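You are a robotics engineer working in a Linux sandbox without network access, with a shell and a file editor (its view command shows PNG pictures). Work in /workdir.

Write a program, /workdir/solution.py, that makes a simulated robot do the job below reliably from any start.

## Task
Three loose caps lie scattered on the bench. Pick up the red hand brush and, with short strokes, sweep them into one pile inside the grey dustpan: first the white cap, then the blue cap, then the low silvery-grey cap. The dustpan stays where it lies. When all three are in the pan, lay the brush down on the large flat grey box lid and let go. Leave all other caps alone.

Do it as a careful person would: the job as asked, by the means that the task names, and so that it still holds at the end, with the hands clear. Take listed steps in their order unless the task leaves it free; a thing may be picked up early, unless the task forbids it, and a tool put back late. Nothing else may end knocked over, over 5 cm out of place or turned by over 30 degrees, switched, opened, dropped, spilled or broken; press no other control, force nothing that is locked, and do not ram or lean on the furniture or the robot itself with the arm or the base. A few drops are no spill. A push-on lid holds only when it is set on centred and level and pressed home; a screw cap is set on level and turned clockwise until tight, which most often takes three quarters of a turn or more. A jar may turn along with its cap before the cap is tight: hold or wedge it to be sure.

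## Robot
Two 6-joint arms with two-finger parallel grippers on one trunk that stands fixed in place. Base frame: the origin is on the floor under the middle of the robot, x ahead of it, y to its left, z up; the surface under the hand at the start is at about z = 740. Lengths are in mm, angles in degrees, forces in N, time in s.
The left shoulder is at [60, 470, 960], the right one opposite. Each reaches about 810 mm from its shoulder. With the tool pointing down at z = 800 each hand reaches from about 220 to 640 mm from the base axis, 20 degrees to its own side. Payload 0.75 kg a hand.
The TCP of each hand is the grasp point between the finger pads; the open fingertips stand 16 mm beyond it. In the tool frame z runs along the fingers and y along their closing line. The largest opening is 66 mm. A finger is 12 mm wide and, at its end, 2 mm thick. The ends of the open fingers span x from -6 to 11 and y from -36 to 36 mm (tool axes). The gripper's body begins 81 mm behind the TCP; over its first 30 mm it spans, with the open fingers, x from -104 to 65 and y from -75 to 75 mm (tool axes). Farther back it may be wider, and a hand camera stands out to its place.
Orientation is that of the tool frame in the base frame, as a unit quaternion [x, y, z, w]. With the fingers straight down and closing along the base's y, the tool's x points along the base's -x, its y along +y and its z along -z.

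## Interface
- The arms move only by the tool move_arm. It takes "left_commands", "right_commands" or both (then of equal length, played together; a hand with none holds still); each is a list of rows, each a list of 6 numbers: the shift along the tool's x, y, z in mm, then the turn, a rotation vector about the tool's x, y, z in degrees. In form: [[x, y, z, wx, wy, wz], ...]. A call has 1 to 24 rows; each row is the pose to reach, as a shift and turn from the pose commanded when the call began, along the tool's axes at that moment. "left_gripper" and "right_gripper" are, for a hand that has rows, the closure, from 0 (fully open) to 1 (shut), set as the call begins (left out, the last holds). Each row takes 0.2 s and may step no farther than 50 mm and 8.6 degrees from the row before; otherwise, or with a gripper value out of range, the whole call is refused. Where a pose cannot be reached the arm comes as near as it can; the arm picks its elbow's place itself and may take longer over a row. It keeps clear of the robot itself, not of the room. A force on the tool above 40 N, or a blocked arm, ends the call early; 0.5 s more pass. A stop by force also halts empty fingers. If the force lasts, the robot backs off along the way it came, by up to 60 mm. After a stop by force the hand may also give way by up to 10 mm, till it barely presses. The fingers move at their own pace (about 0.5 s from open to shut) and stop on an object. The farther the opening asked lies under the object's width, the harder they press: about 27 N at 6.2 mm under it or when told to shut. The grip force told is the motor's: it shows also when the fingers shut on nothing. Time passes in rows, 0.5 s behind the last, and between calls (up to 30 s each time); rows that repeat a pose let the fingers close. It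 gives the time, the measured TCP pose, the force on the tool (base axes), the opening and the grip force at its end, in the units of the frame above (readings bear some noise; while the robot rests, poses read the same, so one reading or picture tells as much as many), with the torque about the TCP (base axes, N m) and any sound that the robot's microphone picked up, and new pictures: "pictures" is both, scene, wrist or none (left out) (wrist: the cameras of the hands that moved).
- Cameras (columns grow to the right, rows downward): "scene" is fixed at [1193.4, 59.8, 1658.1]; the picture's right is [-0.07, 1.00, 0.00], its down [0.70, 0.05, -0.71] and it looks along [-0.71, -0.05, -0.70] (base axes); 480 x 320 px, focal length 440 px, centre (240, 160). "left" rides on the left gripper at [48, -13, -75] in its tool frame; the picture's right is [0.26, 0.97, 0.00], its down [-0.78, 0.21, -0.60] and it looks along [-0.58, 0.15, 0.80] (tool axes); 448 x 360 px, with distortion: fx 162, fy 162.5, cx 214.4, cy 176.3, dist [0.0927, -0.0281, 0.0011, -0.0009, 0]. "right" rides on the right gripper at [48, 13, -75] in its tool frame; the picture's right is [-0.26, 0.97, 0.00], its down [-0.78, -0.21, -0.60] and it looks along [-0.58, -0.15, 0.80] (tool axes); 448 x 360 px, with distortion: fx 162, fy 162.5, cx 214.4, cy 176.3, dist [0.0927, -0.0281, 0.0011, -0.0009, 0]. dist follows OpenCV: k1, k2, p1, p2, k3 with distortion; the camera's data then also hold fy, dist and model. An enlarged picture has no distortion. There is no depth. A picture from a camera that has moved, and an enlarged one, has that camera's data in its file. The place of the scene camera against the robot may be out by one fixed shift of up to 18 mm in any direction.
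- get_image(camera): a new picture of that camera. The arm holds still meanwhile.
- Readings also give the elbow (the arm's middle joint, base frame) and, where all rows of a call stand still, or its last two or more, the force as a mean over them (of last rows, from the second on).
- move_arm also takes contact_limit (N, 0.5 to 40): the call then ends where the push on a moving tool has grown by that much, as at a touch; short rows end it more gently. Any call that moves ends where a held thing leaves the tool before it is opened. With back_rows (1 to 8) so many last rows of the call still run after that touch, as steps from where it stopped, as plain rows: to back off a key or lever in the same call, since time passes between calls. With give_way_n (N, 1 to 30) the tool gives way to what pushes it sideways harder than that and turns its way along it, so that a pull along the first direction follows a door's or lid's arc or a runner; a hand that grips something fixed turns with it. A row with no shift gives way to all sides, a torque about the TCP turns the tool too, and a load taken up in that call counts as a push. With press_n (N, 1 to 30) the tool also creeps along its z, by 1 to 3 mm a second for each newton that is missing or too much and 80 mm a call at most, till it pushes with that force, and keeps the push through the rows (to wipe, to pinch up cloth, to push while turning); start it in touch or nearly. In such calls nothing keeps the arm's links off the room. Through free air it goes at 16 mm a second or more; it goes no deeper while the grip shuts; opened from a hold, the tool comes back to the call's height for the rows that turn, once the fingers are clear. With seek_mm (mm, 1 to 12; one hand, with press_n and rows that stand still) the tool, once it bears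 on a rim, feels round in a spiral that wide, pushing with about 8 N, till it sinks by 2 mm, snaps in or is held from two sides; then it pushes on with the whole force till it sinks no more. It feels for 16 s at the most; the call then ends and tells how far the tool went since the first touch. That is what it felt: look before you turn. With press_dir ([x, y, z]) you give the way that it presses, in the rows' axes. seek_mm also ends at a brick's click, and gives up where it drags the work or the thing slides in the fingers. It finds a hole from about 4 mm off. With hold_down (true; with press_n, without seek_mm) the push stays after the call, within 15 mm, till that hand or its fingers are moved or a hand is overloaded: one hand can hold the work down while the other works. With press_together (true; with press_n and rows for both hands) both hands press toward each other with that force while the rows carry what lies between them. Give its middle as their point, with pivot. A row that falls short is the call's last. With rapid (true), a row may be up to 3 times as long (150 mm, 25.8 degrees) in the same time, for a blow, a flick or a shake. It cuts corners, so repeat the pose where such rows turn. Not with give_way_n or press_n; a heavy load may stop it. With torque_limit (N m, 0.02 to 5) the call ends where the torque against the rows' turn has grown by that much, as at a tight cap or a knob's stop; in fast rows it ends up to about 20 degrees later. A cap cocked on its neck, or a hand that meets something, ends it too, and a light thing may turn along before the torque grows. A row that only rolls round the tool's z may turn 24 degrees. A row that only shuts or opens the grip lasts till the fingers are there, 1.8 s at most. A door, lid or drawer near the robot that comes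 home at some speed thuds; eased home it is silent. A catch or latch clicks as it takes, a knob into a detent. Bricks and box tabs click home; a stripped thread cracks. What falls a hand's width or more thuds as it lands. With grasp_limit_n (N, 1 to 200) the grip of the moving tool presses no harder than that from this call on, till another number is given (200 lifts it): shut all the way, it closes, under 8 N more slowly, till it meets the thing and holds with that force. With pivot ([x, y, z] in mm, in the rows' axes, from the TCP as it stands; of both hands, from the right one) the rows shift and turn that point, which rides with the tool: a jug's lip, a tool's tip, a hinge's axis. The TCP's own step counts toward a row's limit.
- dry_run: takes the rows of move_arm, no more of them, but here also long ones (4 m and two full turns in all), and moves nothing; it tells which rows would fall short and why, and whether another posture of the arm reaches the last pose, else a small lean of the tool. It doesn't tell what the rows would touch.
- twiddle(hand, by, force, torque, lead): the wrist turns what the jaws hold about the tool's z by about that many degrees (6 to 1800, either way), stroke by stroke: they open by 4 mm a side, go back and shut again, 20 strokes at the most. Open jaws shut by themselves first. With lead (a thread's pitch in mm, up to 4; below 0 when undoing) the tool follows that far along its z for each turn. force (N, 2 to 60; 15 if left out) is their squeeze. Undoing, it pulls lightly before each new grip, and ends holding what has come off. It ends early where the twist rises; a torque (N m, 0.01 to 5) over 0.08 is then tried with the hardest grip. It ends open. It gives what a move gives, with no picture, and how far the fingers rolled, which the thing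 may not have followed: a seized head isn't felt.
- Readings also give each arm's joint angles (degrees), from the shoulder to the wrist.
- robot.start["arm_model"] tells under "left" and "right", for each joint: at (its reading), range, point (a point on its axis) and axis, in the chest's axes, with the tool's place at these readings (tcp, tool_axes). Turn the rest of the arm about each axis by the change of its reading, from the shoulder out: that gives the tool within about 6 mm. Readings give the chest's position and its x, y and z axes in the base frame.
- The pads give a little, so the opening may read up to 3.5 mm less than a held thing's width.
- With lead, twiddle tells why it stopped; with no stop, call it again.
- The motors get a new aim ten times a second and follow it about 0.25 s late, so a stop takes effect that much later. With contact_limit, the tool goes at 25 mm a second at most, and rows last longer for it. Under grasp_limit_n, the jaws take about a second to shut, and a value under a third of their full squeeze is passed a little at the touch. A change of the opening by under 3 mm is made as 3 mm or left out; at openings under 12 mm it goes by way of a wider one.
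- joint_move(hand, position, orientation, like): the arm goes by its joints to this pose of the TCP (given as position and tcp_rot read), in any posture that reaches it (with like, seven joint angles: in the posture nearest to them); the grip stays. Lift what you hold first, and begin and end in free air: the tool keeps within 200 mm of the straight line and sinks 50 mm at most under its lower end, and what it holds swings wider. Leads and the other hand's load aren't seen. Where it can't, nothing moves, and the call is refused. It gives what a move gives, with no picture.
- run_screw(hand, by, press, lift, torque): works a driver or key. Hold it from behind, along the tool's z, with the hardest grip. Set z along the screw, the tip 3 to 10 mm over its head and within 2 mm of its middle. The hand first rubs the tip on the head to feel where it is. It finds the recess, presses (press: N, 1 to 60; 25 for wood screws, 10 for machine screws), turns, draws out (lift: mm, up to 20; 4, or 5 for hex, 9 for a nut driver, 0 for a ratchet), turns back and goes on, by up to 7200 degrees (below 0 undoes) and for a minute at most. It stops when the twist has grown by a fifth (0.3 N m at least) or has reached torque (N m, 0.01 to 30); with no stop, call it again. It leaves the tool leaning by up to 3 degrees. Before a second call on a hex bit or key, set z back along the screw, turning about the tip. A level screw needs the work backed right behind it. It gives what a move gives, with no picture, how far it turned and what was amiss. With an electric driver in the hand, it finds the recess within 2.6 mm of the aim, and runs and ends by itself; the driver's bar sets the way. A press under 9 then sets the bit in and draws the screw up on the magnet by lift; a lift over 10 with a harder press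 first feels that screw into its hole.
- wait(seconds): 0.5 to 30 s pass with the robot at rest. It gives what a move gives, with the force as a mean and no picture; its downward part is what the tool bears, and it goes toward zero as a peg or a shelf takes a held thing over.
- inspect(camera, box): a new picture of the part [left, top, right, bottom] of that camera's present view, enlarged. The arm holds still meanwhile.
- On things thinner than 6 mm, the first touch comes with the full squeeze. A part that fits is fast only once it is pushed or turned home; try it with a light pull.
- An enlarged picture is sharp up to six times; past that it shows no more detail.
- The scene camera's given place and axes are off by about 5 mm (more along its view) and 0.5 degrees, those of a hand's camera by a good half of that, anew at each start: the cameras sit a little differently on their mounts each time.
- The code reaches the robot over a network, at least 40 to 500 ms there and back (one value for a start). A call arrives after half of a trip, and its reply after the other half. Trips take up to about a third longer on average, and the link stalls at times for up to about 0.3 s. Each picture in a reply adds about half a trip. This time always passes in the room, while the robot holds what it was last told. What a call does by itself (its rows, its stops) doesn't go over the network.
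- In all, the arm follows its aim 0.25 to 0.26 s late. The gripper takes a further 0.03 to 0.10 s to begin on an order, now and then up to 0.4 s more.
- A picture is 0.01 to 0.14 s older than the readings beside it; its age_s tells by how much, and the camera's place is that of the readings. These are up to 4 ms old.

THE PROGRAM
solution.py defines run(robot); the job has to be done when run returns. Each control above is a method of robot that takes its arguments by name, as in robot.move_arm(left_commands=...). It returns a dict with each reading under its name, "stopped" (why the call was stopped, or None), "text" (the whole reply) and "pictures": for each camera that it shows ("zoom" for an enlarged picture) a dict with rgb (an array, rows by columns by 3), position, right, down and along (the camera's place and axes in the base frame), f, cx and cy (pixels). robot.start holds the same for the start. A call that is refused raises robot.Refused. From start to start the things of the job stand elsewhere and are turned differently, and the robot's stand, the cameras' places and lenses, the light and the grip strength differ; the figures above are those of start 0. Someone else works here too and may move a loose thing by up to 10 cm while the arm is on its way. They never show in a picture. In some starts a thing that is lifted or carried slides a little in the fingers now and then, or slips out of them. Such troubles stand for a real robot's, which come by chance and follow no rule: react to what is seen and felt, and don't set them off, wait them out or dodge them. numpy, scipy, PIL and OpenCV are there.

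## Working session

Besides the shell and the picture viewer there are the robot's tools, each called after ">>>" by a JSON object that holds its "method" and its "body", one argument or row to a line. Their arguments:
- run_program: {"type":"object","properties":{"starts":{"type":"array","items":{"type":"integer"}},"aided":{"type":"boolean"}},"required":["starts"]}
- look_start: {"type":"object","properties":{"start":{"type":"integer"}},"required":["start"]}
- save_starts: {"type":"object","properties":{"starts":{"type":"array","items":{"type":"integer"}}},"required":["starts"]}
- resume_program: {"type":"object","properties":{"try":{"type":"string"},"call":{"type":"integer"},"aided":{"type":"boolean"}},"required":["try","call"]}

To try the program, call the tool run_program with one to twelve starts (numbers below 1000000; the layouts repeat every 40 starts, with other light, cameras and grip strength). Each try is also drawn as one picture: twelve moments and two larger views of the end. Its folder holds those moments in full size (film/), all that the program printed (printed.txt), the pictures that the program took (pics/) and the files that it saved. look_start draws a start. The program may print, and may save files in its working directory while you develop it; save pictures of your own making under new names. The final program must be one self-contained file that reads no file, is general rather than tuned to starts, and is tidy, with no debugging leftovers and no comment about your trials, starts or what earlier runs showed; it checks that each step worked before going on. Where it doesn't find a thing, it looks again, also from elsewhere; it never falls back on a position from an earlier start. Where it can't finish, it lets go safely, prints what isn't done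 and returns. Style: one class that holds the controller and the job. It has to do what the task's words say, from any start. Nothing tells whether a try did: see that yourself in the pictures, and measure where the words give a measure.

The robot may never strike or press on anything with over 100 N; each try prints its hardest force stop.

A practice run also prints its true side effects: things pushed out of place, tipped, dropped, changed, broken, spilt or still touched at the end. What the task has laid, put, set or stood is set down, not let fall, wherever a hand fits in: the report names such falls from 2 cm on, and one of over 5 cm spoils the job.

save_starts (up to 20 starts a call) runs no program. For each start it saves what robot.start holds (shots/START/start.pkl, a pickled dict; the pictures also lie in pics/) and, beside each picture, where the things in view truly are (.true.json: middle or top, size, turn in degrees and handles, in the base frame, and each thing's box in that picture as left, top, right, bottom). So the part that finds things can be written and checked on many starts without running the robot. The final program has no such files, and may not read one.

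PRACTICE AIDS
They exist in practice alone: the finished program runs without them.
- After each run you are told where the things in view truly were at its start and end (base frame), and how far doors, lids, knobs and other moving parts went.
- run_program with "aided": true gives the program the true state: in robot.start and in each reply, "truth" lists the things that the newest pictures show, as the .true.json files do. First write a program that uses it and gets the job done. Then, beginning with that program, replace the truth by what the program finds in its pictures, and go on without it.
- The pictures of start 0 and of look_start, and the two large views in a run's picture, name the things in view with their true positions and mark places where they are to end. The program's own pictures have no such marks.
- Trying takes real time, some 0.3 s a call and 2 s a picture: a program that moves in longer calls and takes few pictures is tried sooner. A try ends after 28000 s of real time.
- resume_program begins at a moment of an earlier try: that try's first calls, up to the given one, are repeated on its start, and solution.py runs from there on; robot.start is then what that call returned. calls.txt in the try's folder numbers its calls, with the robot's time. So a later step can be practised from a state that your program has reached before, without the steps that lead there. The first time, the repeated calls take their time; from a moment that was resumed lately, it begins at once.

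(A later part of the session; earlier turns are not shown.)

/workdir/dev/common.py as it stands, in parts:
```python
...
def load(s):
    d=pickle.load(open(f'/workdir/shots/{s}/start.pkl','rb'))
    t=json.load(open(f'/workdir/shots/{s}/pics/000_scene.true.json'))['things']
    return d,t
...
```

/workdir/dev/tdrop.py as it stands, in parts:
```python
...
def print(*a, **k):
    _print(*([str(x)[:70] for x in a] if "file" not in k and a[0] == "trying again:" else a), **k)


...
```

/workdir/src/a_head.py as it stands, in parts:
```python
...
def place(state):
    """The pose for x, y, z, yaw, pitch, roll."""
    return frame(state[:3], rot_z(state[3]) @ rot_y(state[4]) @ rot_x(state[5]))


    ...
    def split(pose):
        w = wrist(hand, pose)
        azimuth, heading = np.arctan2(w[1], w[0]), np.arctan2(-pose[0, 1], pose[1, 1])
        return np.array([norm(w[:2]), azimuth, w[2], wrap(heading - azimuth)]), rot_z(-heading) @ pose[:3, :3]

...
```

View /workdir/pics/z.png

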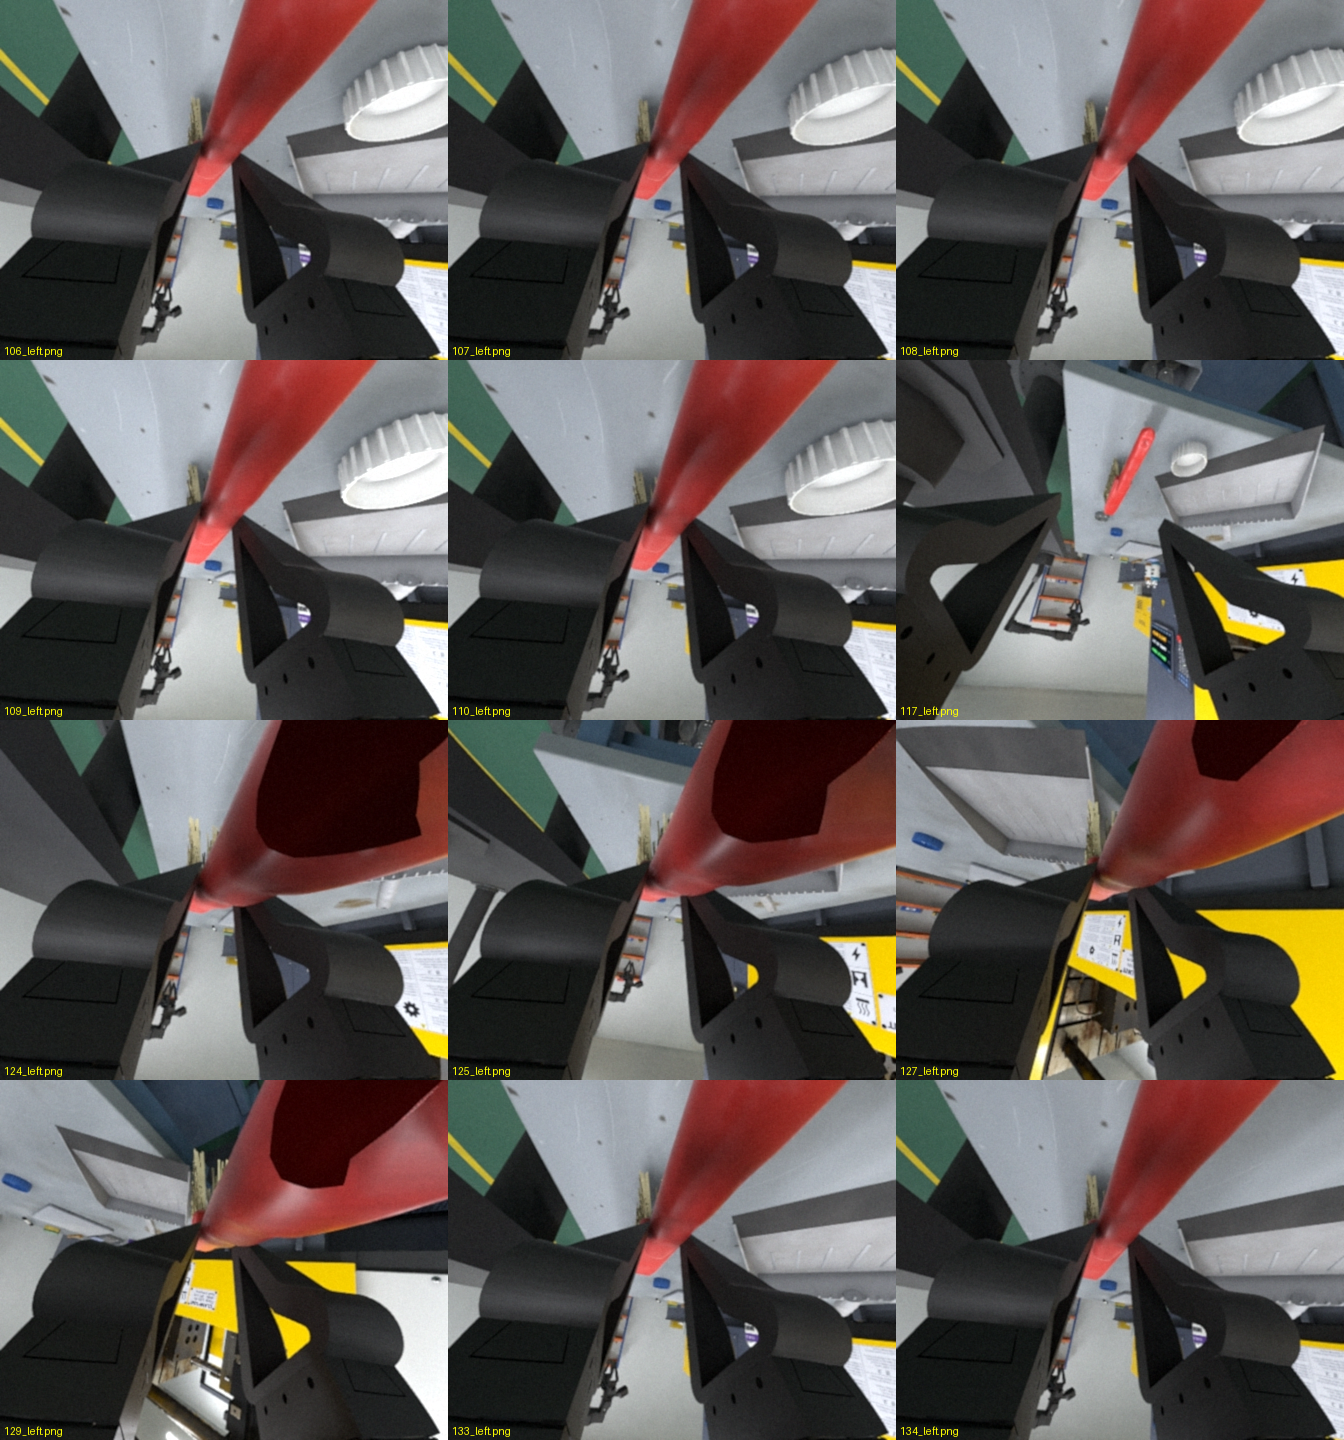

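View /workdir/runs/066_start403/film.png

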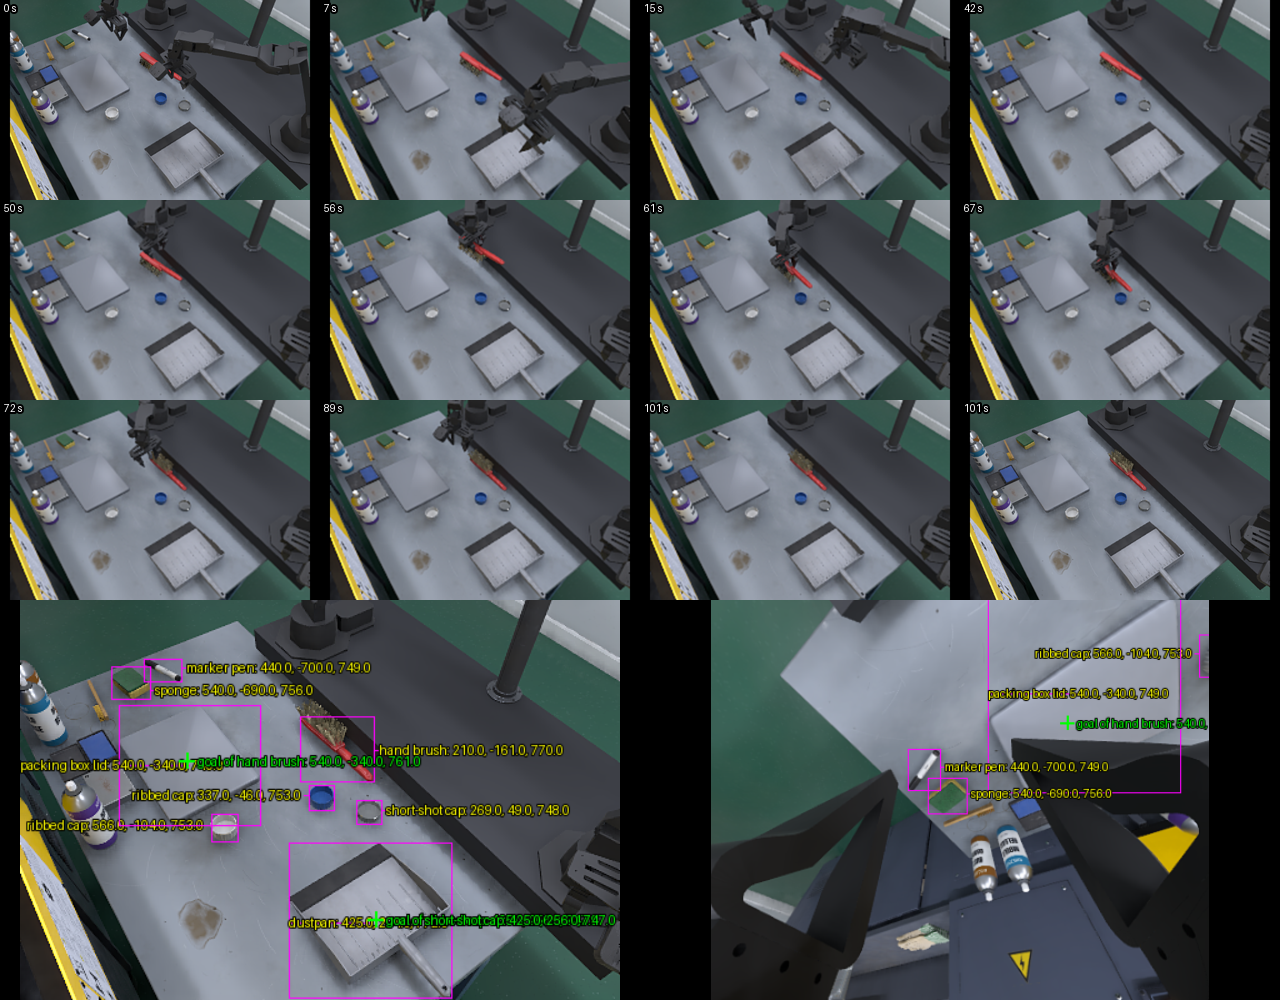

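View /workdir/runs/066_start404/film.png

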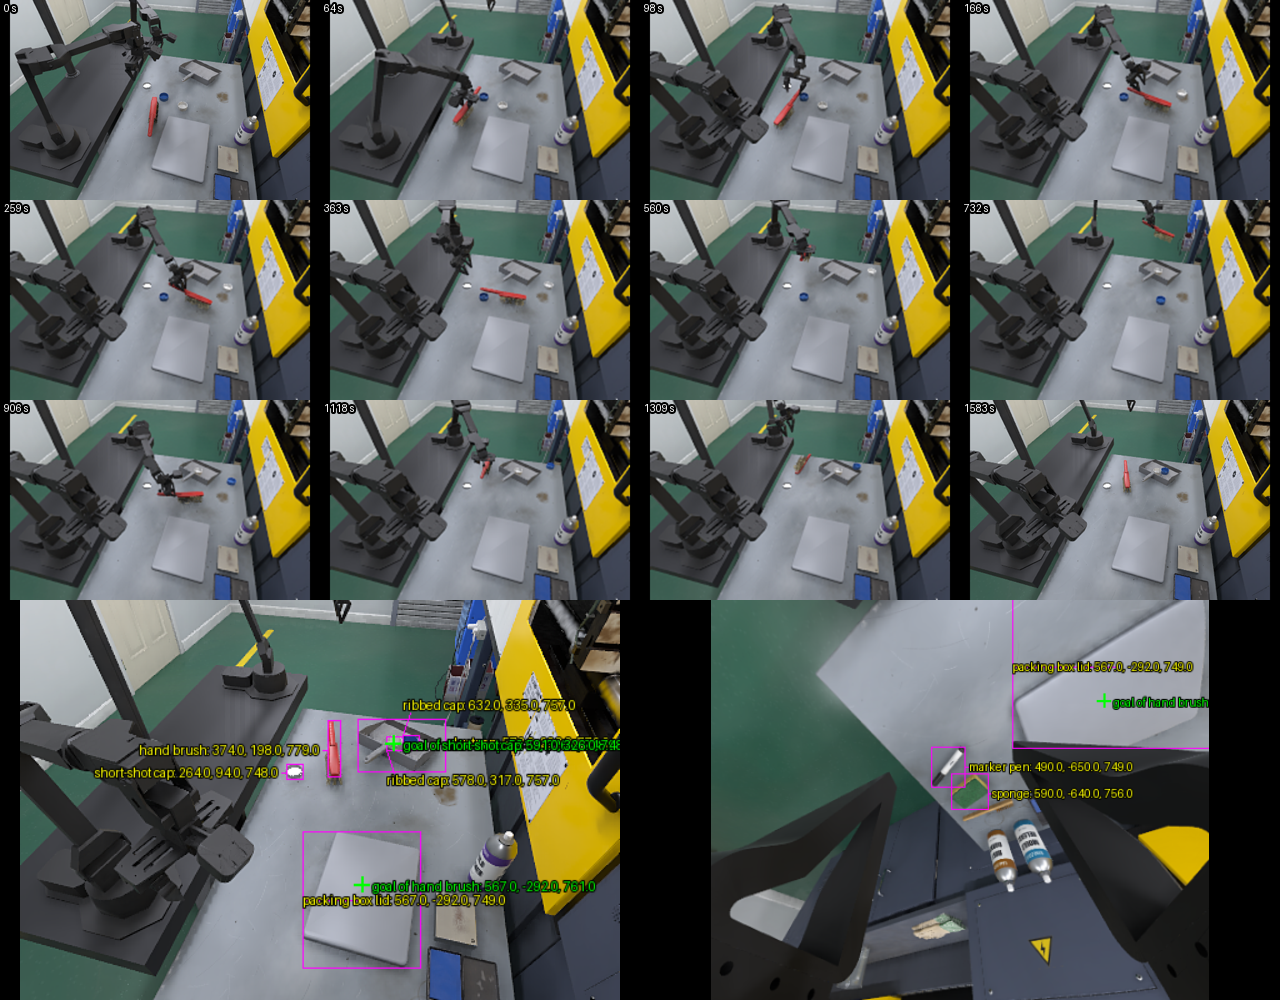

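```bash
cd /workdir && ./build.sh dbg && cat src/e_plan.py
```

```text
1733 ../dev/main.py

    # ---------------------------------------------------------------- planning

    def terrain(self, without=()):
        """The heights of the things on the bench, cell by cell, and the room round them at each level."""
        height = np.zeros(CELLS, np.uint8)

        def paint(image, pose, x0, x1, y0, y1, value):
            corners = apply(pose, [(x0, y0, 0), (x1, y0, 0), (x1, y1, 0), (x0, y1, 0)])[:, :2]
            cv2.fillConvexPoly(image, np.rint((corners - CORNER)[:, ::-1] / CELL * 16).astype(np.int32), value, shift=4)

        pan, caps = self.pose_of("pan"), np.zeros(CELLS, np.uint8)
        paint(height, self.pose_of("lid"), -LID_HALF[0], LID_HALF[0], -LID_HALF[1], LID_HALF[1], int(LID_HEIGHT))
        for depth, side in product(range(0, 170, 7), (1, -1)):
            paint(height, pan, depth, PAN_DEPTH, 119.5 * side, 121.5 * side, int(8 + 0.27 * depth))
        paint(height, pan, PAN_DEPTH - 3, PAN_DEPTH, -PAN_HALF, PAN_HALF, 51)
        paint(height, pan, PAN_DEPTH, PAN_LENGTH, -12, 12, 64)
        for name in CAPS.keys() - set(without):
            middle = np.rint((self.spot_of(name)[:2] - CORNER)[::-1] / CELL).astype(int).tolist()
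            for image in [height] + [caps] * (name in self.swept):
                cv2.circle(image, middle, int(CAP_RADIUS / CELL), 26 if image is height else 1, -1)

        def room(blocked):
            return CELL * (np.minimum(cv2.distanceTransform(np.uint8(~blocked), cv2.DIST_L2, 5).ravel(), 400) - 0.5)

        floor = np.zeros(CELLS, np.uint8)
        paint(floor, pan, 0, PAN_DEPTH, -PAN_HALF, PAN_HALF, 1)
        return Record(height=height.ravel(), room=np.array([room(height > level) for level in LEVELS]),
                      outside=room((height > 0) | (floor > 0)), inside=room((height > 0) & (caps == 0)))

    def edge_room(self, points):
        """How far points lie within the bench's edges."""
        at = local(self.pose_of("bench"), points)
        return np.minimum(np.minimum(at[..., 0], BENCH_DEPTH - at[..., 0]), -at[..., 1])

    def brush_room(self, land, spots, direction, height, hand="left"):
        """For each hold and each place of the cap: how much room the brush has; negative out of reach."""
        grip, cells = GRIP[hand], cells_at(spots)
        body = body_points(grip, WIDTH[hand])
        x, y = spots[:, :2].T.astype(np.float32)
        far = self.spot_of("bench")[0] + BENCH_DEPTH + 20
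        rooms = []
        for hold in HOLDS:
            brush = brush_at_cap(direction, hold, height)
            points, pose = apply(brush, body[:, :3]), brush @ grip
            levels, high = level_at(points[:, 2]), points[:, 2] > BENCH + 25
            room = np.minimum(x + np.float32((points[:, 0] - body[:, 3])[high].min() - PLATFORM_X - 4),
                              np.float32(far - points[:, 0].max()) - x)
            for level, offset, radius in zip(levels.tolist(), cell_offsets(points).tolist(), body[:, 3].tolist()):
                if level < len(LEVELS) - 1:
                    np.minimum(room, land.room[level].take(cells + offset, mode="clip") - radius, out=room)
            (wx, wy, wz), (zx, zy, zz) = wrist(hand, pose).tolist(), pose[:3, 2].tolist()
            radius = np.maximum(np.hypot(x + wx, y + wy), 1)
            ex, ey = (x + wx) / radius, (y + wy) / radius
            slant = np.minimum(np.hypot(radius, wz) / 604, 1)
            droop = np.arccos(slant) - np.arctan2(wz, radius)
            bend = -(ex * zx + ey * zy) * np.sin(droop) - zz * np.cos(droop)
            room = np.minimum(room, 2 * np.minimum(float(np.sqrt(REACH ** 2 - wz ** 2)) - radius,
                                                   x + float(platform_gap(pose[:3, 3] - 55 * pose[:3, 2]))))
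            outward = ex * float(np.cos(direction)) + ey * float(np.sin(direction)) > -0.3
            by_elbow = outward * np.minimum(0.5 * (ELBOW_REACH + 4 - np.hypot(radius, wz)), 8)
            room = np.minimum(room, np.maximum(100 * (MOST_LOAD - shoulder_load(hand, pose, grip, x, y)), by_elbow))
            hx, hy = brush[:2, 0].tolist()
            easy = (bend > 0.22) & (radius > LEAST_RADIUS + 5) & (ex * hx + ey * hy > -0.85)
            rooms.append(np.where(easy & (hand == "left" or hold[3] == 0), room, -1))
        return np.array(rooms)

    def cap_room(self, land, spots, turn):
        """How much room a cap has at these places when it moves at this angle to the way into the pan."""
        deep = local(self.pose_of("pan"), spots)[..., 0] > PAN_LIP + 20
        room = np.where(deep | (abs(turn) < 50 * DEG), land.inside[cells_at(spots)], land.outside[cells_at(spots)])
        room = np.minimum(room - CAP_RADIUS, self.edge_room(spots) - 8)
        for name in self.swept:
            room = np.where(norm(spots - self.spot_of(name)) < 2 * CAP_RADIUS - 14, -1, room)
        return room

    @staticmethod
    def price(brush_room, cap_room, start, end, turn):
        """The price of strokes from start to end (in the pan's frame), for each hold."""
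        side, along, pitch, roll = HOLDS.T[..., None]
        length = norm(end - start)
        mouth = (abs(end[:, 1]) < PAN_HALF) & (end[:, 0] < PAN_DEPTH) & (abs(turn) < 50 * DEG)
        mounts = mouth & (start[:, 0] < OVER_LIP) & (end[:, 0] > -38)
        mounting = np.where(end[:, 0] < -12, np.inf, 1 + (start[:, 0] < -55) + 6 * turn ** 2)
        awkward = 0.9 * roll ** 2 + 0.15 * (along < 50) + 0.35 * (along > 100) + 1.2 * (pitch - 3 * DEG)
        awkward += 0.7 * (pitch == 5.5 * DEG) + (along == DIPPED) * (4 + abs(side) * np.where(pitch < 20 * DEG, 3, 0.7))
        unfit = 14 * roll ** 2 + 1.5 * (along < 50) + 8 * (pitch - 3 * DEG) + 1e3 * (along == DIPPED)
        travel = 1 + length / 200 + 0.4 * (length / 140) ** 2 + crowding(cap_room) + np.where(mounts, mounting, 0)
        return np.float32(awkward) + crowding(brush_room) + np.float32(unfit) * mounts + np.float32(travel)

    def pile_price(self, spots):
        """The price of leaving the next cap at these places: low where it adds well to the pile."""
        depth, side, _ = np.moveaxis(local(self.pose_of("pan"), spots), -1, 0)
        inside = (depth > PAN_LIP + CAP_RADIUS) & (depth < PAN_DEPTH - CAP_RADIUS) & (abs(side) < PAN_HALF - CAP_RADIUS)
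        if not self.swept:
            return np.where(inside, (depth - 145) ** 2 / 350 + side ** 2 / 700, np.inf)
        apart = np.array([np.maximum(0, norm(spots - self.spot_of(name)) - 2 * CAP_RADIUS) for name in self.swept])
        price = apart.min(0) ** 2 / 90 + apart.max(0) ** 2 / 300 + np.maximum(0, 90 - depth) ** 2 / 120
        if len(self.swept) == 1:
            price += np.maximum(0, 125 - depth) ** 2 / 900
        return np.where(inside, price, np.inf)

    def chart(self, name, land):
        """The price of the cheapest way to the pile from every place, on a 10 mm grid in the pan's frame."""
        pan = self.pose_of("pan")
        nodes = grid((-950, -950), (951, 951), 10, 0)
        world = apply(pan, nodes) * [1, 1, 0] + [0, 0, BENCH]
        used = (self.cap_room(land, world, 0) > 0) & (world[..., 1] > -300) & (norm(world - shoulder("left")) < 960)
        rows, columns = np.nonzero(used)
        number = np.full(used.shape, len(rows))
        number[used] = np.arange(len(rows))
        nodes, spots, costs, targets = nodes[used], world[used], [], []
        steps = [(a, b) for a, b in product(range(-4, 5), repeat=2) if sorted((abs(a), abs(b))) in
                 ([0, 1], [1, 4], [1, 2], [1, 1])]
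        for a, b in steps:
            turn, step = np.arctan2(b, a), 10 * np.array([a, b, 0])
            direction = self.state[SLOT["pan"]][3] + turn
            brush = np.pad(self.brush_room(land, spots, direction, CAPS[name]), ((0, 0), (0, 1)))
            cap = np.append(self.cap_room(land, spots, turn), 0)
            run_up = self.brush_room(land, spots - RUN_UP * way(direction), direction, CAPS[name])
            run = np.minimum(brush[:, :-1], run_up)
            run[DRAGS], path = brush[DRAGS, :-1], np.inf
            for count in range(1, int((LONGEST + 5) / norm(step)) + 1):
                target = number[np.clip(rows + count * a, 0, 190), np.clip(columns + count * b, 0, 190)]
                run, path = np.minimum(run, brush[:, target]), np.minimum(path, cap[target])
                if count * norm(step) > 19:
                    costs.append(self.price(run, path, nodes, nodes + count * step, turn).min(0))
                    targets.append(target)
        costs, targets = np.array(costs), np.array(targets)
        values = np.full(used.shape, 1e3, np.float32)
        values[used] = np.minimum(self.pile_price(spots), 1e3)
        for _ in range(60):
            risky = values + 0.1 * np.minimum(cv2.dilate(values, np.ones((3, 3))) - values, 20)
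            better = np.minimum(values[used], (costs + np.append(risky[used], np.inf)[targets]).min(0))
            if (values[used] - better).max() < 1e-3:
                break
            values[used] = better
        return Record(name=name, values=risky, pan=pan, things=self.landmarks(name))

    def landmarks(self, name):
        others = [self.spot_of(other) for other in (*CAPS, "lid") if other != name]
        return np.vstack([others, apply(self.pose_of("pan"), [(0, 120, 0), (0, -120, 0), (PAN_LENGTH, 0, 0)])])

    def next_stroke(self, name):
        """The best next stroke for a cap, or None if none is of use."""
        hand, land, cap, pan = self.holder, self.terrain([name]), self.spot_of(name), self.pose_of("pan")
        if not self.route or self.route.name != name or norm(self.route.things - self.landmarks(name)).max() > 10:
            self.route = self.chart(name, land)
        lengths = np.arange(0, LONGEST + 1, 5)
        start, options = np.repeat(local(pan, cap)[None], len(lengths), 0), []
        for turn in np.arange(-23, 25) * 7.5 * DEG:
            direction = self.state[SLOT["pan"]][3] + turn
            ends = cap + lengths[:, None] * way(direction)
            gap = (-CAP_RADIUS - start[0, 0]) / max(np.cos(turn), 0.1)
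            inward = abs(turn) < 50 * DEG and start[0, 0] < OVER_LIP
            flicks = inward and gap < LIP_GAP + 10 and abs(start[0, 1]) < PAN_HALF
            run_ups = np.array([max(RUN_UP, -FLICK_FROM - gap) if flicks else RUN_UP, RUN_UP])
            spots = np.vstack([cap - run_ups[:, None] * way(direction), ends])
            room = self.brush_room(land, spots, direction, CAPS[name], hand)
            room[DRAGS, :2] = room[DRAGS, 2:3]
            run = np.minimum.accumulate(room[:, 1:], 1)[:, 1:]
            path = self.cap_room(land, ends, turn)
            path = np.minimum.accumulate(np.where((lengths < 20) & (path > path[0] - 0.5), np.maximum(path, 12), path))
            after = np.minimum(self.value_at(ends), self.pile_price(ends))
            if hand == "right":
                after = np.minimum(after, 200) + np.maximum(0, from_shoulder("left", ends) - EASY_SWEEP + 30) / 5
            price = self.price(run, path, start, local(pan, ends), turn) + after + 1.5 * flicks * (room[:, :1] < 8)
            price += self.doubts[:, None]
            price[:, lengths < 15] = np.inf
            for h, k in zip(*np.unravel_index(np.argsort(price, None)[:4], price.shape)):
                options.append(Record(price=price[h, k], direction=direction, hold=HOLDS[h], length=lengths[k], gap=gap,
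                                      run_up=0 if DRAGS[h] else run_ups[int(room[h, 0] < 8)], start=cap, drags=DRAGS[h],
                                      mounts=inward and gap < lengths[k] and self.in_pan(ends[k], OVER_LIP)))
        for stroke in sorted(options, key=lambda option: option.price):
            if stroke.price >= min(self.pile_price(cap) - 0.5, 500):
                break
            ends = [self.stroke_pose(name, stroke, at) for at in (-stroke.run_up, stroke.length)]
            if all(reachable(hand, tipped(pose, slack), self.grip, np.inf) for pose in ends for slack in (0, 3 * DEG)):
                return stroke
        return None

    def learn(self, stroke, cap):
        """Make the place that a stroke began at as dear as it proved to be, and doubt a hold that missed the cap."""
        nodes = apply(self.route.pan, grid((-950, -950), (951, 951), 10, 0))
        near = norm((nodes - stroke.start)[..., :2]) < 11
        if self.holder == "left":
            self.route.values[near] = np.maximum(self.route.values[near], stroke.price)
        missed = norm(cap - stroke.start) < min(0.4 * stroke.length, 12) and not stroke.mounts
        missed |= stroke.mounts and stroke.gap < LIP_GAP + 10 and not self.in_pan(cap, OVER_LIP)
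        alike = (HOLDS[:, 2:] == stroke.hold[2:]).sum(1) + (HOLDS[:, 1] == stroke.hold[1])
        self.doubts = self.doubts + alike ** 2 / 6 if missed else self.doubts / 2

    def value_at(self, spots):
        """The chart's price at these places; a dead end next door counts as dear, not as endless."""
        at = local(self.route.pan, spots)[:, 1::-1] / 10 + 95
        corners = np.floor(at).astype(int)[:, None] + np.array(list(product((0, 1), repeat=2)))
        values = self.route.values[corners[..., 1].clip(0, 190), corners[..., 0].clip(0, 190)]
        weights = np.prod(1 - abs(at[:, None] - corners), -1)
        return (np.minimum(values, values.min(1, keepdims=True) + 25) * weights).sum(1)

    def in_pan(self, spot, least):
        depth, side, _ = local(self.pose_of("pan"), spot)
        return bool(least < depth < PAN_DEPTH and abs(side) < PAN_HALF)

    def free_spot(self, grips, near, margin=20):
        """A pose in which the brush stands clear on the bench and can be held by each (hand, grip).

        Its bristles keep the margin from the bench's edges.
        """
        land, options = self.terrain(), []
        spots = grid((260, -260), (700, 560), 20, BENCH).reshape(-1, 3)
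        body = np.vstack([body_points(grip, 66) for _, grip in grips])
        for heading in np.arange(0, 360, 15) * DEG:
            points = spots[:, None] + body[:, :3] @ rot_z(heading).T
            levels = level_at(points[0, :, 2])
            room = np.where(levels == 0, land.outside[cells_at(points)], land.room[levels, cells_at(points)])
            room = (np.minimum(room, points[..., 0] - PLATFORM_X) - body[:, 3]).min(1)
            edge = self.edge_room(points[:, levels == 0]).min(1)
            room = np.minimum(room, edge - margin)
            price = 2 * crowding(room - 10) + np.maximum(0, 70 - room) / 30 + np.maximum(0, 100 - edge) / 25
            price += norm(spots - near[:3, 3]) / 250 + abs(wrap(heading - np.arctan2(near[1, 0], near[0, 0]))) / 2
            options += [(p, frame(spot, rot_z(heading))) for p, spot in zip(price, spots) if np.isfinite(p)]
        for _, pose in sorted(options, key=lambda option: option[0]):
            if all(reachable(hand, shifted(pose @ held, 12 * way(a * DEG)), grip) for hand, grip in grips
                   for held in (grip, eased(hand, grip)) for a in range(0, 360, 90)):
                return pose
        return None
```

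>>> {"method": "run_program", "body": {
  "starts": [401,403,404,402,408],
  "aided": true
}}

```text
start 401: the program ran to its end; ended at 818 s after 268 calls; force stops 0; side effects: none; picture: runs/067_start401/film.png
truly, at the start (base frame, mm): hand brush middle [344.0, -335.0, 779.0], turned 6.0 degrees; ribbed cap middle [593.0, -17.0, 753.0], turned -41.0 degrees; dustpan middle [631.0, 334.0, 772.0], turned 136.0 degrees; ribbed cap middle [430.0, -25.0, 753.0], turned 61.0 degrees; short-shot cap middle [343.0, 98.0, 748.0], turned 144.0 degrees; packing box lid middle [640.0, -290.0, 749.0], turned -90.0 degrees; left bench drawer middle [383.0, 150.0, 616.0], slid to 0.0 (shut 0.0, open 360.0)
truly, at the end (base frame, mm): hand brush middle [634.0, -291.0, 797.0], turned -119.0 degrees; ribbed cap middle [600.0, 353.0, 757.0], turned -117.0 degrees; dustpan middle [631.0, 334.0, 772.0], turned 136.0 degrees; ribbed cap middle [552.0, 310.0, 757.0], turned 49.0 degrees; short-shot cap middle [542.0, 366.0, 753.0], turned 106.0 degrees; packing box lid middle [640.0, -290.0, 749.0], turned -90.0 degrees; marker pen middle [540.0, -650.0, 749.0], turned -70.0 degrees
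truly, parts that move: left bench drawer slides from 0 (shut) to 360 (open) mm: 0 at the start, 0 to 0 on the way, 0 at the end; right bench drawer slides from 0 (shut) to 360 (open) mm: 0 at the start, 0 to 0 on the way, 0 at the end; mould cleaner spray button slides from 0 (shut) to 3 (open) mm: -0 at the start, -0 to -0 on the way, -0 at the end
calls 268 swept 3 laid True wall 766

start 403: the program ran to its end; ended at 396 s after 123 calls; force stops 0; side effects: none; picture: runs/067_start403/film.png
truly, at the start (base frame, mm): hand brush middle [240.0, -185.0, 779.0], turned -80.0 degrees; ribbed cap middle [566.0, -104.0, 753.0], turned 4.0 degrees; dustpan middle [425.0, 294.0, 772.0], turned -91.0 degrees; ribbed cap middle [337.0, -46.0, 753.0], turned 156.0 degrees; short-shot cap middle [269.0, 49.0, 748.0], turned -76.0 degrees; packing box lid middle [540.0, -340.0, 749.0], turned -90.0 degrees; mould cleaner spray button middle [800.0, -245.0, 929.0], slid to -0.0 (shut 0.0, open 3.0); spare wear plate middle [730.0, -370.0, 751.0], turned -90.0 degrees; mould cleaner spray can middle [800.0, -245.0, 829.0], turned 175.0 degrees
truly, at the end (base frame, mm): hand brush middle [537.0, -331.0, 797.0], turned 105.0 degrees; ribbed cap middle [417.0, 268.0, 757.0], turned 18.0 degrees; dustpan middle [424.0, 300.0, 772.0], turned -91.0 degrees; ribbed cap middle [469.0, 232.0, 757.0], turned 158.0 degrees; short-shot cap middle [417.0, 208.0, 753.0], turned -83.0 degrees; packing box lid middle [540.0, -340.0, 749.0], turned -90.0 degrees; marker pen middle [440.0, -700.0, 749.0], turned -70.0 degrees; sponge middle [540.0, -690.0, 756.0]
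truly, parts that move: mould cleaner spray button slides from 0 (shut) to 3 (open) mm: -0 at the start, -0 to -0 on the way, -0 at the end; mould release spray button slides from 0 (shut) to 3 (open) mm: -0 at the start, -0 to -0 on the way, -0 at the end; power off button slides from 0 (shut) to 3 (open) mm: -0 at the start, -0 to -0 on the way, -0 at the end
calls 123 swept 3 laid True wall 388

start 404: the program ran to its end; ended at 1854 s after 719 calls; force stops 0; side effects: none; picture: runs/067_start404/film.png
truly, at the start (base frame, mm): hand brush middle [379.0, -182.0, 779.0], turned 100.0 degrees; ribbed cap middle [526.0, -41.0, 753.0], turned 153.0 degrees; dustpan middle [573.0, 293.0, 772.0], turned 62.0 degrees; ribbed cap middle [400.0, 10.0, 753.0], turned -90.0 degrees; short-shot cap middle [264.0, 94.0, 748.0], turned 130.0 degrees; packing box lid middle [567.0, -292.0, 749.0], turned 87.0 degrees
truly, at the end (base frame, mm): hand brush middle [565.0, -286.0, 797.0], turned 103.0 degrees; ribbed cap middle [586.0, 306.0, 757.0], turned 133.0 degrees; dustpan middle [570.0, 291.0, 772.0], turned 61.0 degrees; ribbed cap middle [645.0, 312.0, 757.0], turned -71.0 degrees; short-shot cap middle [618.0, 362.0, 753.0], turned 103.0 degrees; packing box lid middle [567.0, -292.0, 749.0], turned 87.0 degrees; marker pen middle [490.0, -650.0, 749.0], turned -70.0 degrees; sponge middle [590.0, -640.0, 756.0]
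truly, parts that move: right bench drawer slides from 0 (shut) to 360 (open) mm: 0 at the start, 0 to 0 on the way, 0 at the end; mould cleaner spray button slides from 0 (shut) to 3 (open) mm: -0 at the start, -0 to -0 on the way, -0 at the end; left bench drawer slides from 0 (shut) to 360 (open) mm: 0 at the start, 0 to 0 on the way, 0 at the end; mould release spray button slides from 0 (shut) to 3 (open) mm: -0 at the start, -0 to -0 on the way, -0 at the end; rust guard spray button slides from 0 (shut) to 3 (open) mm: -0 at the start, -0 to -0 on the way, -0 at the end; power off button slides from 0 (shut) to 3 (open) mm: -0 at the start, -0 to -0 on the way, -0 at the end; power on button slides from 0 (shut) to 3 (open) mm: -0 at the start, -0 to -0 on the way, -0 at the end
trying again: the brush isn't where it was
calls 719 swept 3 laid True wall 1639

start 402: the program ran to its end; ended at 683 s after 252 calls; force stops 0; side effects: none; picture: runs/067_start402/film.png
truly, at the start (base frame, mm): hand brush middle [279.0, -293.0, 779.0], turned 63.0 degrees; ribbed cap middle [568.0, -47.0, 753.0], turned 175.0 degrees; dustpan middle [627.0, 219.0, 772.0], turned 151.0 degrees; ribbed cap middle [390.0, -55.0, 753.0], turned -3.0 degrees; short-shot cap middle [231.0, 39.0, 748.0], turned -165.0 degrees; packing box lid middle [555.0, -273.0, 749.0], turned -88.0 degrees; left bench drawer middle [333.0, 100.0, 616.0], slid to 0.0 (shut 0.0, open 360.0)
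truly, at the end (base frame, mm): hand brush middle [553.0, -275.0, 797.0], turned 107.0 degrees; ribbed cap middle [612.0, 226.0, 757.0], turned -166.0 degrees; dustpan middle [637.0, 215.0, 772.0], turned 153.0 degrees; ribbed cap middle [557.0, 210.0, 757.0], turned 11.0 degrees; short-shot cap middle [559.0, 268.0, 753.0], turned 162.0 degrees; packing box lid middle [555.0, -273.0, 749.0], turned -88.0 degrees; marker pen middle [490.0, -700.0, 749.0], turned -70.0 degrees
truly, parts that move: left bench drawer slides from 0 (shut) to 360 (open) mm: 0 at the start, 0 to 0 on the way, 0 at the end; mould cleaner spray button slides from 0 (shut) to 3 (open) mm: -0 at the start, -0 to -0 on the way, -0 at the end; right bench drawer slides from 0 (shut) to 360 (open) mm: 0 at the start, 0 to 0 on the way, 0 at the end; mould release spray button slides from 0 (shut) to 3 (open) mm: -0 at the start, -0 to -0 on the way, -0 at the end
calls 252 swept 3 laid True wall 673

start 408: the program ran to its end; ended at 445 s after 169 calls; force stops 0; side effects: none; picture: runs/067_start408/film.png
truly, at the start (base frame, mm): hand brush middle [288.0, -254.0, 779.0], turned -80.0 degrees; ribbed cap middle [618.0, 60.0, 753.0], turned -141.0 degrees; dustpan middle [520.0, 330.0, 772.0], turned -120.0 degrees; ribbed cap middle [354.0, 56.0, 753.0], turned -39.0 degrees; short-shot cap middle [249.0, 148.0, 748.0], turned -145.0 degrees; packing box lid middle [537.0, -287.0, 749.0], turned -89.0 degrees
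truly, at the end (base frame, mm): hand brush middle [530.0, -279.0, 797.0], turned 106.0 degrees; ribbed cap middle [503.0, 310.0, 757.0], turned -151.0 degrees; dustpan middle [521.0, 331.0, 772.0], turned -120.0 degrees; ribbed cap middle [522.0, 253.0, 757.0], turned -45.0 degrees; short-shot cap middle [466.0, 266.0, 753.0], turned -151.0 degrees; packing box lid middle [537.0, -287.0, 749.0], turned -89.0 degrees; marker pen middle [440.0, -600.0, 749.0], turned -70.0 degrees; sponge middle [540.0, -590.0, 756.0]
truly, parts that move: mould release spray button slides from 0 (shut) to 3 (open) mm: -0 at the start, -0 to -0 on the way, -0 at the end; mould cleaner spray button slides from 0 (shut) to 3 (open) mm: -0 at the start, -0 to -0 on the way, -0 at the end; rust guard spray button slides from 0 (shut) to 3 (open) mm: -0 at the start, -0 to -0 on the way, -0 at the end
calls 169 swept 3 laid True wall 444
```

```bash
cd /workdir; cat > dev/held.py <<'EOF'
"""For a plain run: per picture, the share of red in the left camera (held or not), time, camera place."""
import sys, glob, json, numpy as np
from PIL import Image
run = sys.argv[1]
out = []
for f in sorted(glob.glob(f"/workdir/runs/{run}/pics/*_left.png") + glob.glob(f"/workdir/runs/{run}/pics/*_right.png"), key=lambda f: int(f.split("/")[-1].split("_")[0])):
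    a = np.asarray(Image.open(f).convert("RGB")).astype(float) + 15
    red = (np.log(a[..., 0]) - np.log(a[..., 1:].max(-1))) > 0.35
    j = json.load(open(f[:-4] + ".json"))
    out.append(f"{f.split('/')[-1][:-4].replace('_left','L').replace('_right','R')}:{int(100*red[:170].mean())}")
print(" ".join(out))
EOF
for s in 402 408 407; do echo $s; python3 dev/held.py 066_start$s; done
```

```text
402
000L:2 000R:2 001L:0 001R:3 002L:0 002R:0 004L:0 004R:3 005L:1 005R:3 007L:1 007R:2 008L:0 008R:3 010L:0 010R:0 013R:10 023R:6 025R:7 029L:1 037L:39 039L:42 040L:39 043L:40 045L:39 048L:37 051L:38 053L:33 058L:20 060L:19 061L:18 062L:18 068L:4 069L:7 076L:41 077L:40 080L:38 081L:39 083L:38 088L:21 089L:20 090L:19 091L:19 097L:6 098L:0 099L:1 106L:41 107L:43 110L:42 111L:41 114L:42 116L:41 118L:42 119L:37 122L:39 123L:37 126L:38 128L:39 129L:37 135L:23 136L:20 137L:20 138L:20 144L:9 152L:40 153L:38 155L:37 158L:37 162L:17 163L:16 164L:16 165L:16 171L:1 177L:41 178L:38 181L:39 182L:39 184L:39 186L:39 188L:38 190L:37 195L:19 196L:17 197L:17 198L:19 199L:22 200L:24 206L:7 213L:40 214L:41 215L:40 218L:41 219L:39 222L:38 223L:38 228L:17 230L:16 231L:16 236L:5 242L:40 243L:41 244L:39 246L:39 248L:39 249L:36 255L:16 256L:16 257L:16 262L:1 268L:40 269L:41 270L:38 273L:39 274L:40 276L:40 277L:38 280L:39 283L:38 288L:18 289L:17 290L:16 295L:5 302L:40 303L:40 307L:22 308L:20 309L:20 310L:20 317R:1 319R:2 338R:10 339R:4 340R:1
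408
000L:0 000R:2 001L:0 001R:3 002L:0 002R:0 003L:0 003R:3 005L:1 005R:3 006L:0 006R:1 008L:0 008R:3 009L:0 009R:0 013R:7 035L:2 043L:42 044L:41 046L:38 049L:40 051L:39 054L:35 055L:38 063L:21 064L:20 065L:19 066L:19 072L:2 080L:44 081L:42 082L:42 086L:41 087L:40 091L:41 092L:37 095L:31 100L:17 101L:16 102L:16 108L:2 109L:2 116L:43 117L:42 120L:40 121L:40 122L:41 125L:40 126L:40 129L:40 130L:40 133L:39 134L:40 138L:35 139L:39 145L:17 146L:16 147L:16 153L:1 160L:41 161L:37 166L:21 167L:19 168L:19 169L:19 174L:10 181L:41 182L:40 183L:41 186L:37 187L:38 193L:23 194L:20 195L:20 196L:20 201L:7 208L:41 209L:39 210L:39 212L:38 213L:38 217L:37 218L:39 220L:37 225L:18 226L:18 227L:17 228L:17 233L:1 239L:41 243L:9 245L:1 248R:1 249R:1 250R:5 268R:7 269R:2 270R:1
407
000L:2 000R:4 001L:0 001R:2 002L:0 002R:0 003L:0 003R:2 005L:2 005R:4 006L:1 006R:3 008L:0 008R:3 009L:0 009R:1 013R:10 033L:2 041L:46 043L:44 044L:44 047L:35 049L:41 052L:39 057L:24 059L:21 060L:21 066L:10 073L:40 075L:44 077L:44 079L:38 081L:34 083L:40 085L:39 087L:38 089L:34 090L:36 093L:36 094L:37 098L:27 103L:23 104L:19 105L:19 110L:2 117L:44 118L:45 122L:45 123L:43 126L:38 127L:41 129L:30 131L:38 132L:38 134L:38 136L:39 138L:34 143L:21 144L:19 150L:2 157L:44 158L:44 160L:41 161L:43 164L:43 165L:38 167L:36 169L:35 171L:39 172L:39 174L:41 176L:41 178L:40 182L:25 183L:21 184L:20 185L:21 191L:2 197L:44 198L:44 202L:44 203L:41 205L:42 206L:42 209L:42 210L:40 213L:40 214L:39 218L:40 219L:40 221L:41 222L:40 225L:40 226L:39 230L:39 234L:18 235L:16 241L:1 248L:44 249L:42 252L:42 253L:42 255L:30 256L:37 259L:35 260L:41 261L:41 263L:38 268L:19 269L:18 270L:17 271L:17 276L:2 282L:44 283L:44 286L:44 287L:44 289L:20 292L:2 293L:0 296L:4 299R:5 300R:3 302L:3 309L:1 310L:4 312L:3 326R:10 327R:6 331L:10 337L:44 338L:41 339L:40 341L:40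 345L:22 347L:21 348L:19 349L:20 354L:1 360L:45 361L:45 363L:42 364L:41 367L:39 368L:39 370L:41 371L:41 374L:41 375L:40 381L:24 382L:22 383L:21 384L:21 390L:2 396L:43 397L:43 398L:40 400L:33 404L:17 405L:16 406L:15 407L:16 413L:2 419L:44 420L:44 422L:43 423L:43 425L:35 426L:35 429L:43 430L:43 434L:42 435L:42 438L:42 439L:42 441L:32 442L:38 447L:26 448L:21 449L:21 450L:21 455L:10 463L:44 464L:43 468L:30 469L:26 470L:25 471L:25 477R:2 478R:9 495R:11 496R:5 497R:4
```

```bash
cd /workdir && cat > solution.py <<'EOF'
def run(robot):
    print({k: v for k, v in robot.start.items() if k in ("time_s", "left_position", "left_gripper_width", "stopped")})
    print(robot.start["text"][-300:])
    for _ in range(2):
        r = robot.get_image(camera="scene")
        print([(t["name"], t.get("centre"), t.get("yaw")) for t in r["truth"] if "cap" in t["name"] or "pan" in t["name"] or "brush" in t["name"]])
        robot.inspect(camera="scene", box=[300, 90, 480, 250])
    robot.get_image(camera="left")
EOF
```

```text
(no output)
```

>>> {"method": "resume_program", "body": {
  "try": "066_start401",
  "call": 97,
  "aided": true
}}

```text
start 401: the program ran to its end; ended at 289 s after 5 calls; force stops 0; side effects: hand brush is still touched; picture: runs/068_start401/film.png
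truly, at the start (base frame, mm): hand brush middle [344.0, -335.0, 779.0], turned 6.0 degrees; ribbed cap middle [593.0, -17.0, 753.0], turned -41.0 degrees; dustpan middle [631.0, 334.0, 772.0], turned 136.0 degrees; ribbed cap middle [430.0, -25.0, 753.0], turned 61.0 degrees; short-shot cap middle [343.0, 98.0, 748.0], turned 144.0 degrees; packing box lid middle [640.0, -290.0, 749.0], turned -90.0 degrees; left bench drawer middle [383.0, 150.0, 616.0], slid to 0.0 (shut 0.0, open 360.0)
truly, at the end (base frame, mm): hand brush middle [513.0, 534.0, 790.0], turned -97.0 degrees; dustpan middle [635.0, 331.0, 772.0], turned 137.0 degrees; ribbed cap middle [430.0, -25.0, 753.0], turned 61.0 degrees; short-shot cap middle [343.0, 98.0, 748.0], turned 144.0 degrees; packing box lid middle [640.0, -290.0, 749.0], turned -90.0 degrees; marker pen middle [540.0, -650.0, 749.0], turned -70.0 degrees
truly, parts that move: left bench drawer slides from 0 (shut) to 360 (open) mm: 0 at the start, 0 to 0 on the way, 0 at the end
{'stopped': None, 'time_s': 285.5, 'left_position': [518.5, 576.1, 823.5], 'left_gripper_width': 21.5}
ht_gripper_force: 0.0
right_joint angles: [-13.8, -15.3, 0.0, 97.3, -4.5, 95.9, 4.7]
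right_elbow: [39.1, -464.8, 1265.0]
left joints allow a turn about the tool's z of: [40.0, -300.0]
chest position: [-0.1, 0.0, 960.0]
chest axes: [[1.0, 0.0, 0.0], [0.0, 1.0, 0.0], [0.0, 0.0, 1.0]]
heard: thud, thud
[('hand brush', [513.0, 534.0, 790.0], -97.0), ('ribbed cap', [747.0, 945.0, 15.0], 173.0), ('dustpan', [635.0, 331.0, 772.0], 137.0), ('ribbed cap', [430.0, -25.0, 753.0], 61.0), ('short-shot cap', [343.0, 98.0, 748.0], 144.0)]
[('hand brush', [513.0, 534.0, 790.0], -97.0), ('ribbed cap', [749.0, 946.0, 13.0], 175.0), ('dustpan', [635.0, 331.0, 772.0], 137.0), ('ribbed cap', [430.0, -25.0, 753.0], 61.0), ('short-shot cap', [343.0, 98.0, 748.0], 144.0)]
```

>>> {"method": "resume_program", "body": {
  "try": "066_start401",
  "call": 96,
  "aided": true
}}

```text
start 401: the program ran to its end; ended at 285 s after 5 calls; force stops 0; side effects: hand brush is still touched; picture: runs/069_start401/film.png
truly, at the start (base frame, mm): hand brush middle [344.0, -335.0, 779.0], turned 6.0 degrees; ribbed cap middle [593.0, -17.0, 753.0], turned -41.0 degrees; dustpan middle [631.0, 334.0, 772.0], turned 136.0 degrees; ribbed cap middle [430.0, -25.0, 753.0], turned 61.0 degrees; short-shot cap middle [343.0, 98.0, 748.0], turned 144.0 degrees; packing box lid middle [640.0, -290.0, 749.0], turned -90.0 degrees; left bench drawer middle [383.0, 150.0, 616.0], slid to 0.0 (shut 0.0, open 360.0)
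truly, at the end (base frame, mm): hand brush middle [411.0, 548.0, 875.0], turned -97.0 degrees; ribbed cap middle [459.0, 437.0, 753.0], turned -53.0 degrees; dustpan middle [635.0, 331.0, 772.0], turned 137.0 degrees; ribbed cap middle [430.0, -25.0, 753.0], turned 61.0 degrees; short-shot cap middle [343.0, 98.0, 748.0], turned 144.0 degrees; packing box lid middle [640.0, -290.0, 749.0], turned -90.0 degrees; marker pen middle [540.0, -650.0, 749.0], turned -70.0 degrees
truly, parts that move: left bench drawer slides from 0 (shut) to 360 (open) mm: 0 at the start, 0 to 0 on the way, 0 at the end
{'stopped': None, 'time_s': 281.3, 'left_position': [413.9, 586.2, 908.2], 'left_gripper_width': 21.6}
h: 65.8
right_gripper_force: 0.0
right_joint angles: [-13.8, -15.3, 0.0, 97.3, -4.5, 95.9, 4.7]
right_elbow: [39.1, -464.8, 1265.0]
left joints allow a turn about the tool's z of: [40.0, -310.0]
chest position: [-0.1, 0.1, 960.0]
chest axes: [[1.0, 0.0, 0.0], [0.0, 1.0, -0.0001], [0.0, 0.0001, 1.0]]
[('hand brush', [410.0, 547.0, 875.0], -97.0), ('ribbed cap', [459.0, 437.0, 753.0], -53.0), ('dustpan', [635.0, 331.0, 772.0], 137.0), ('ribbed cap', [430.0, -25.0, 753.0], 61.0), ('short-shot cap', [343.0, 98.0, 748.0], 144.0)]
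[('hand brush', [410.0, 548.0, 875.0], -97.0), ('ribbed cap', [459.0, 437.0, 753.0], -53.0), ('dustpan', [635.0, 331.0, 772.0], 137.0), ('ribbed cap', [430.0, -25.0, 753.0], 61.0), ('short-shot cap', [343.0, 98.0, 748.0], 144.0)]
```

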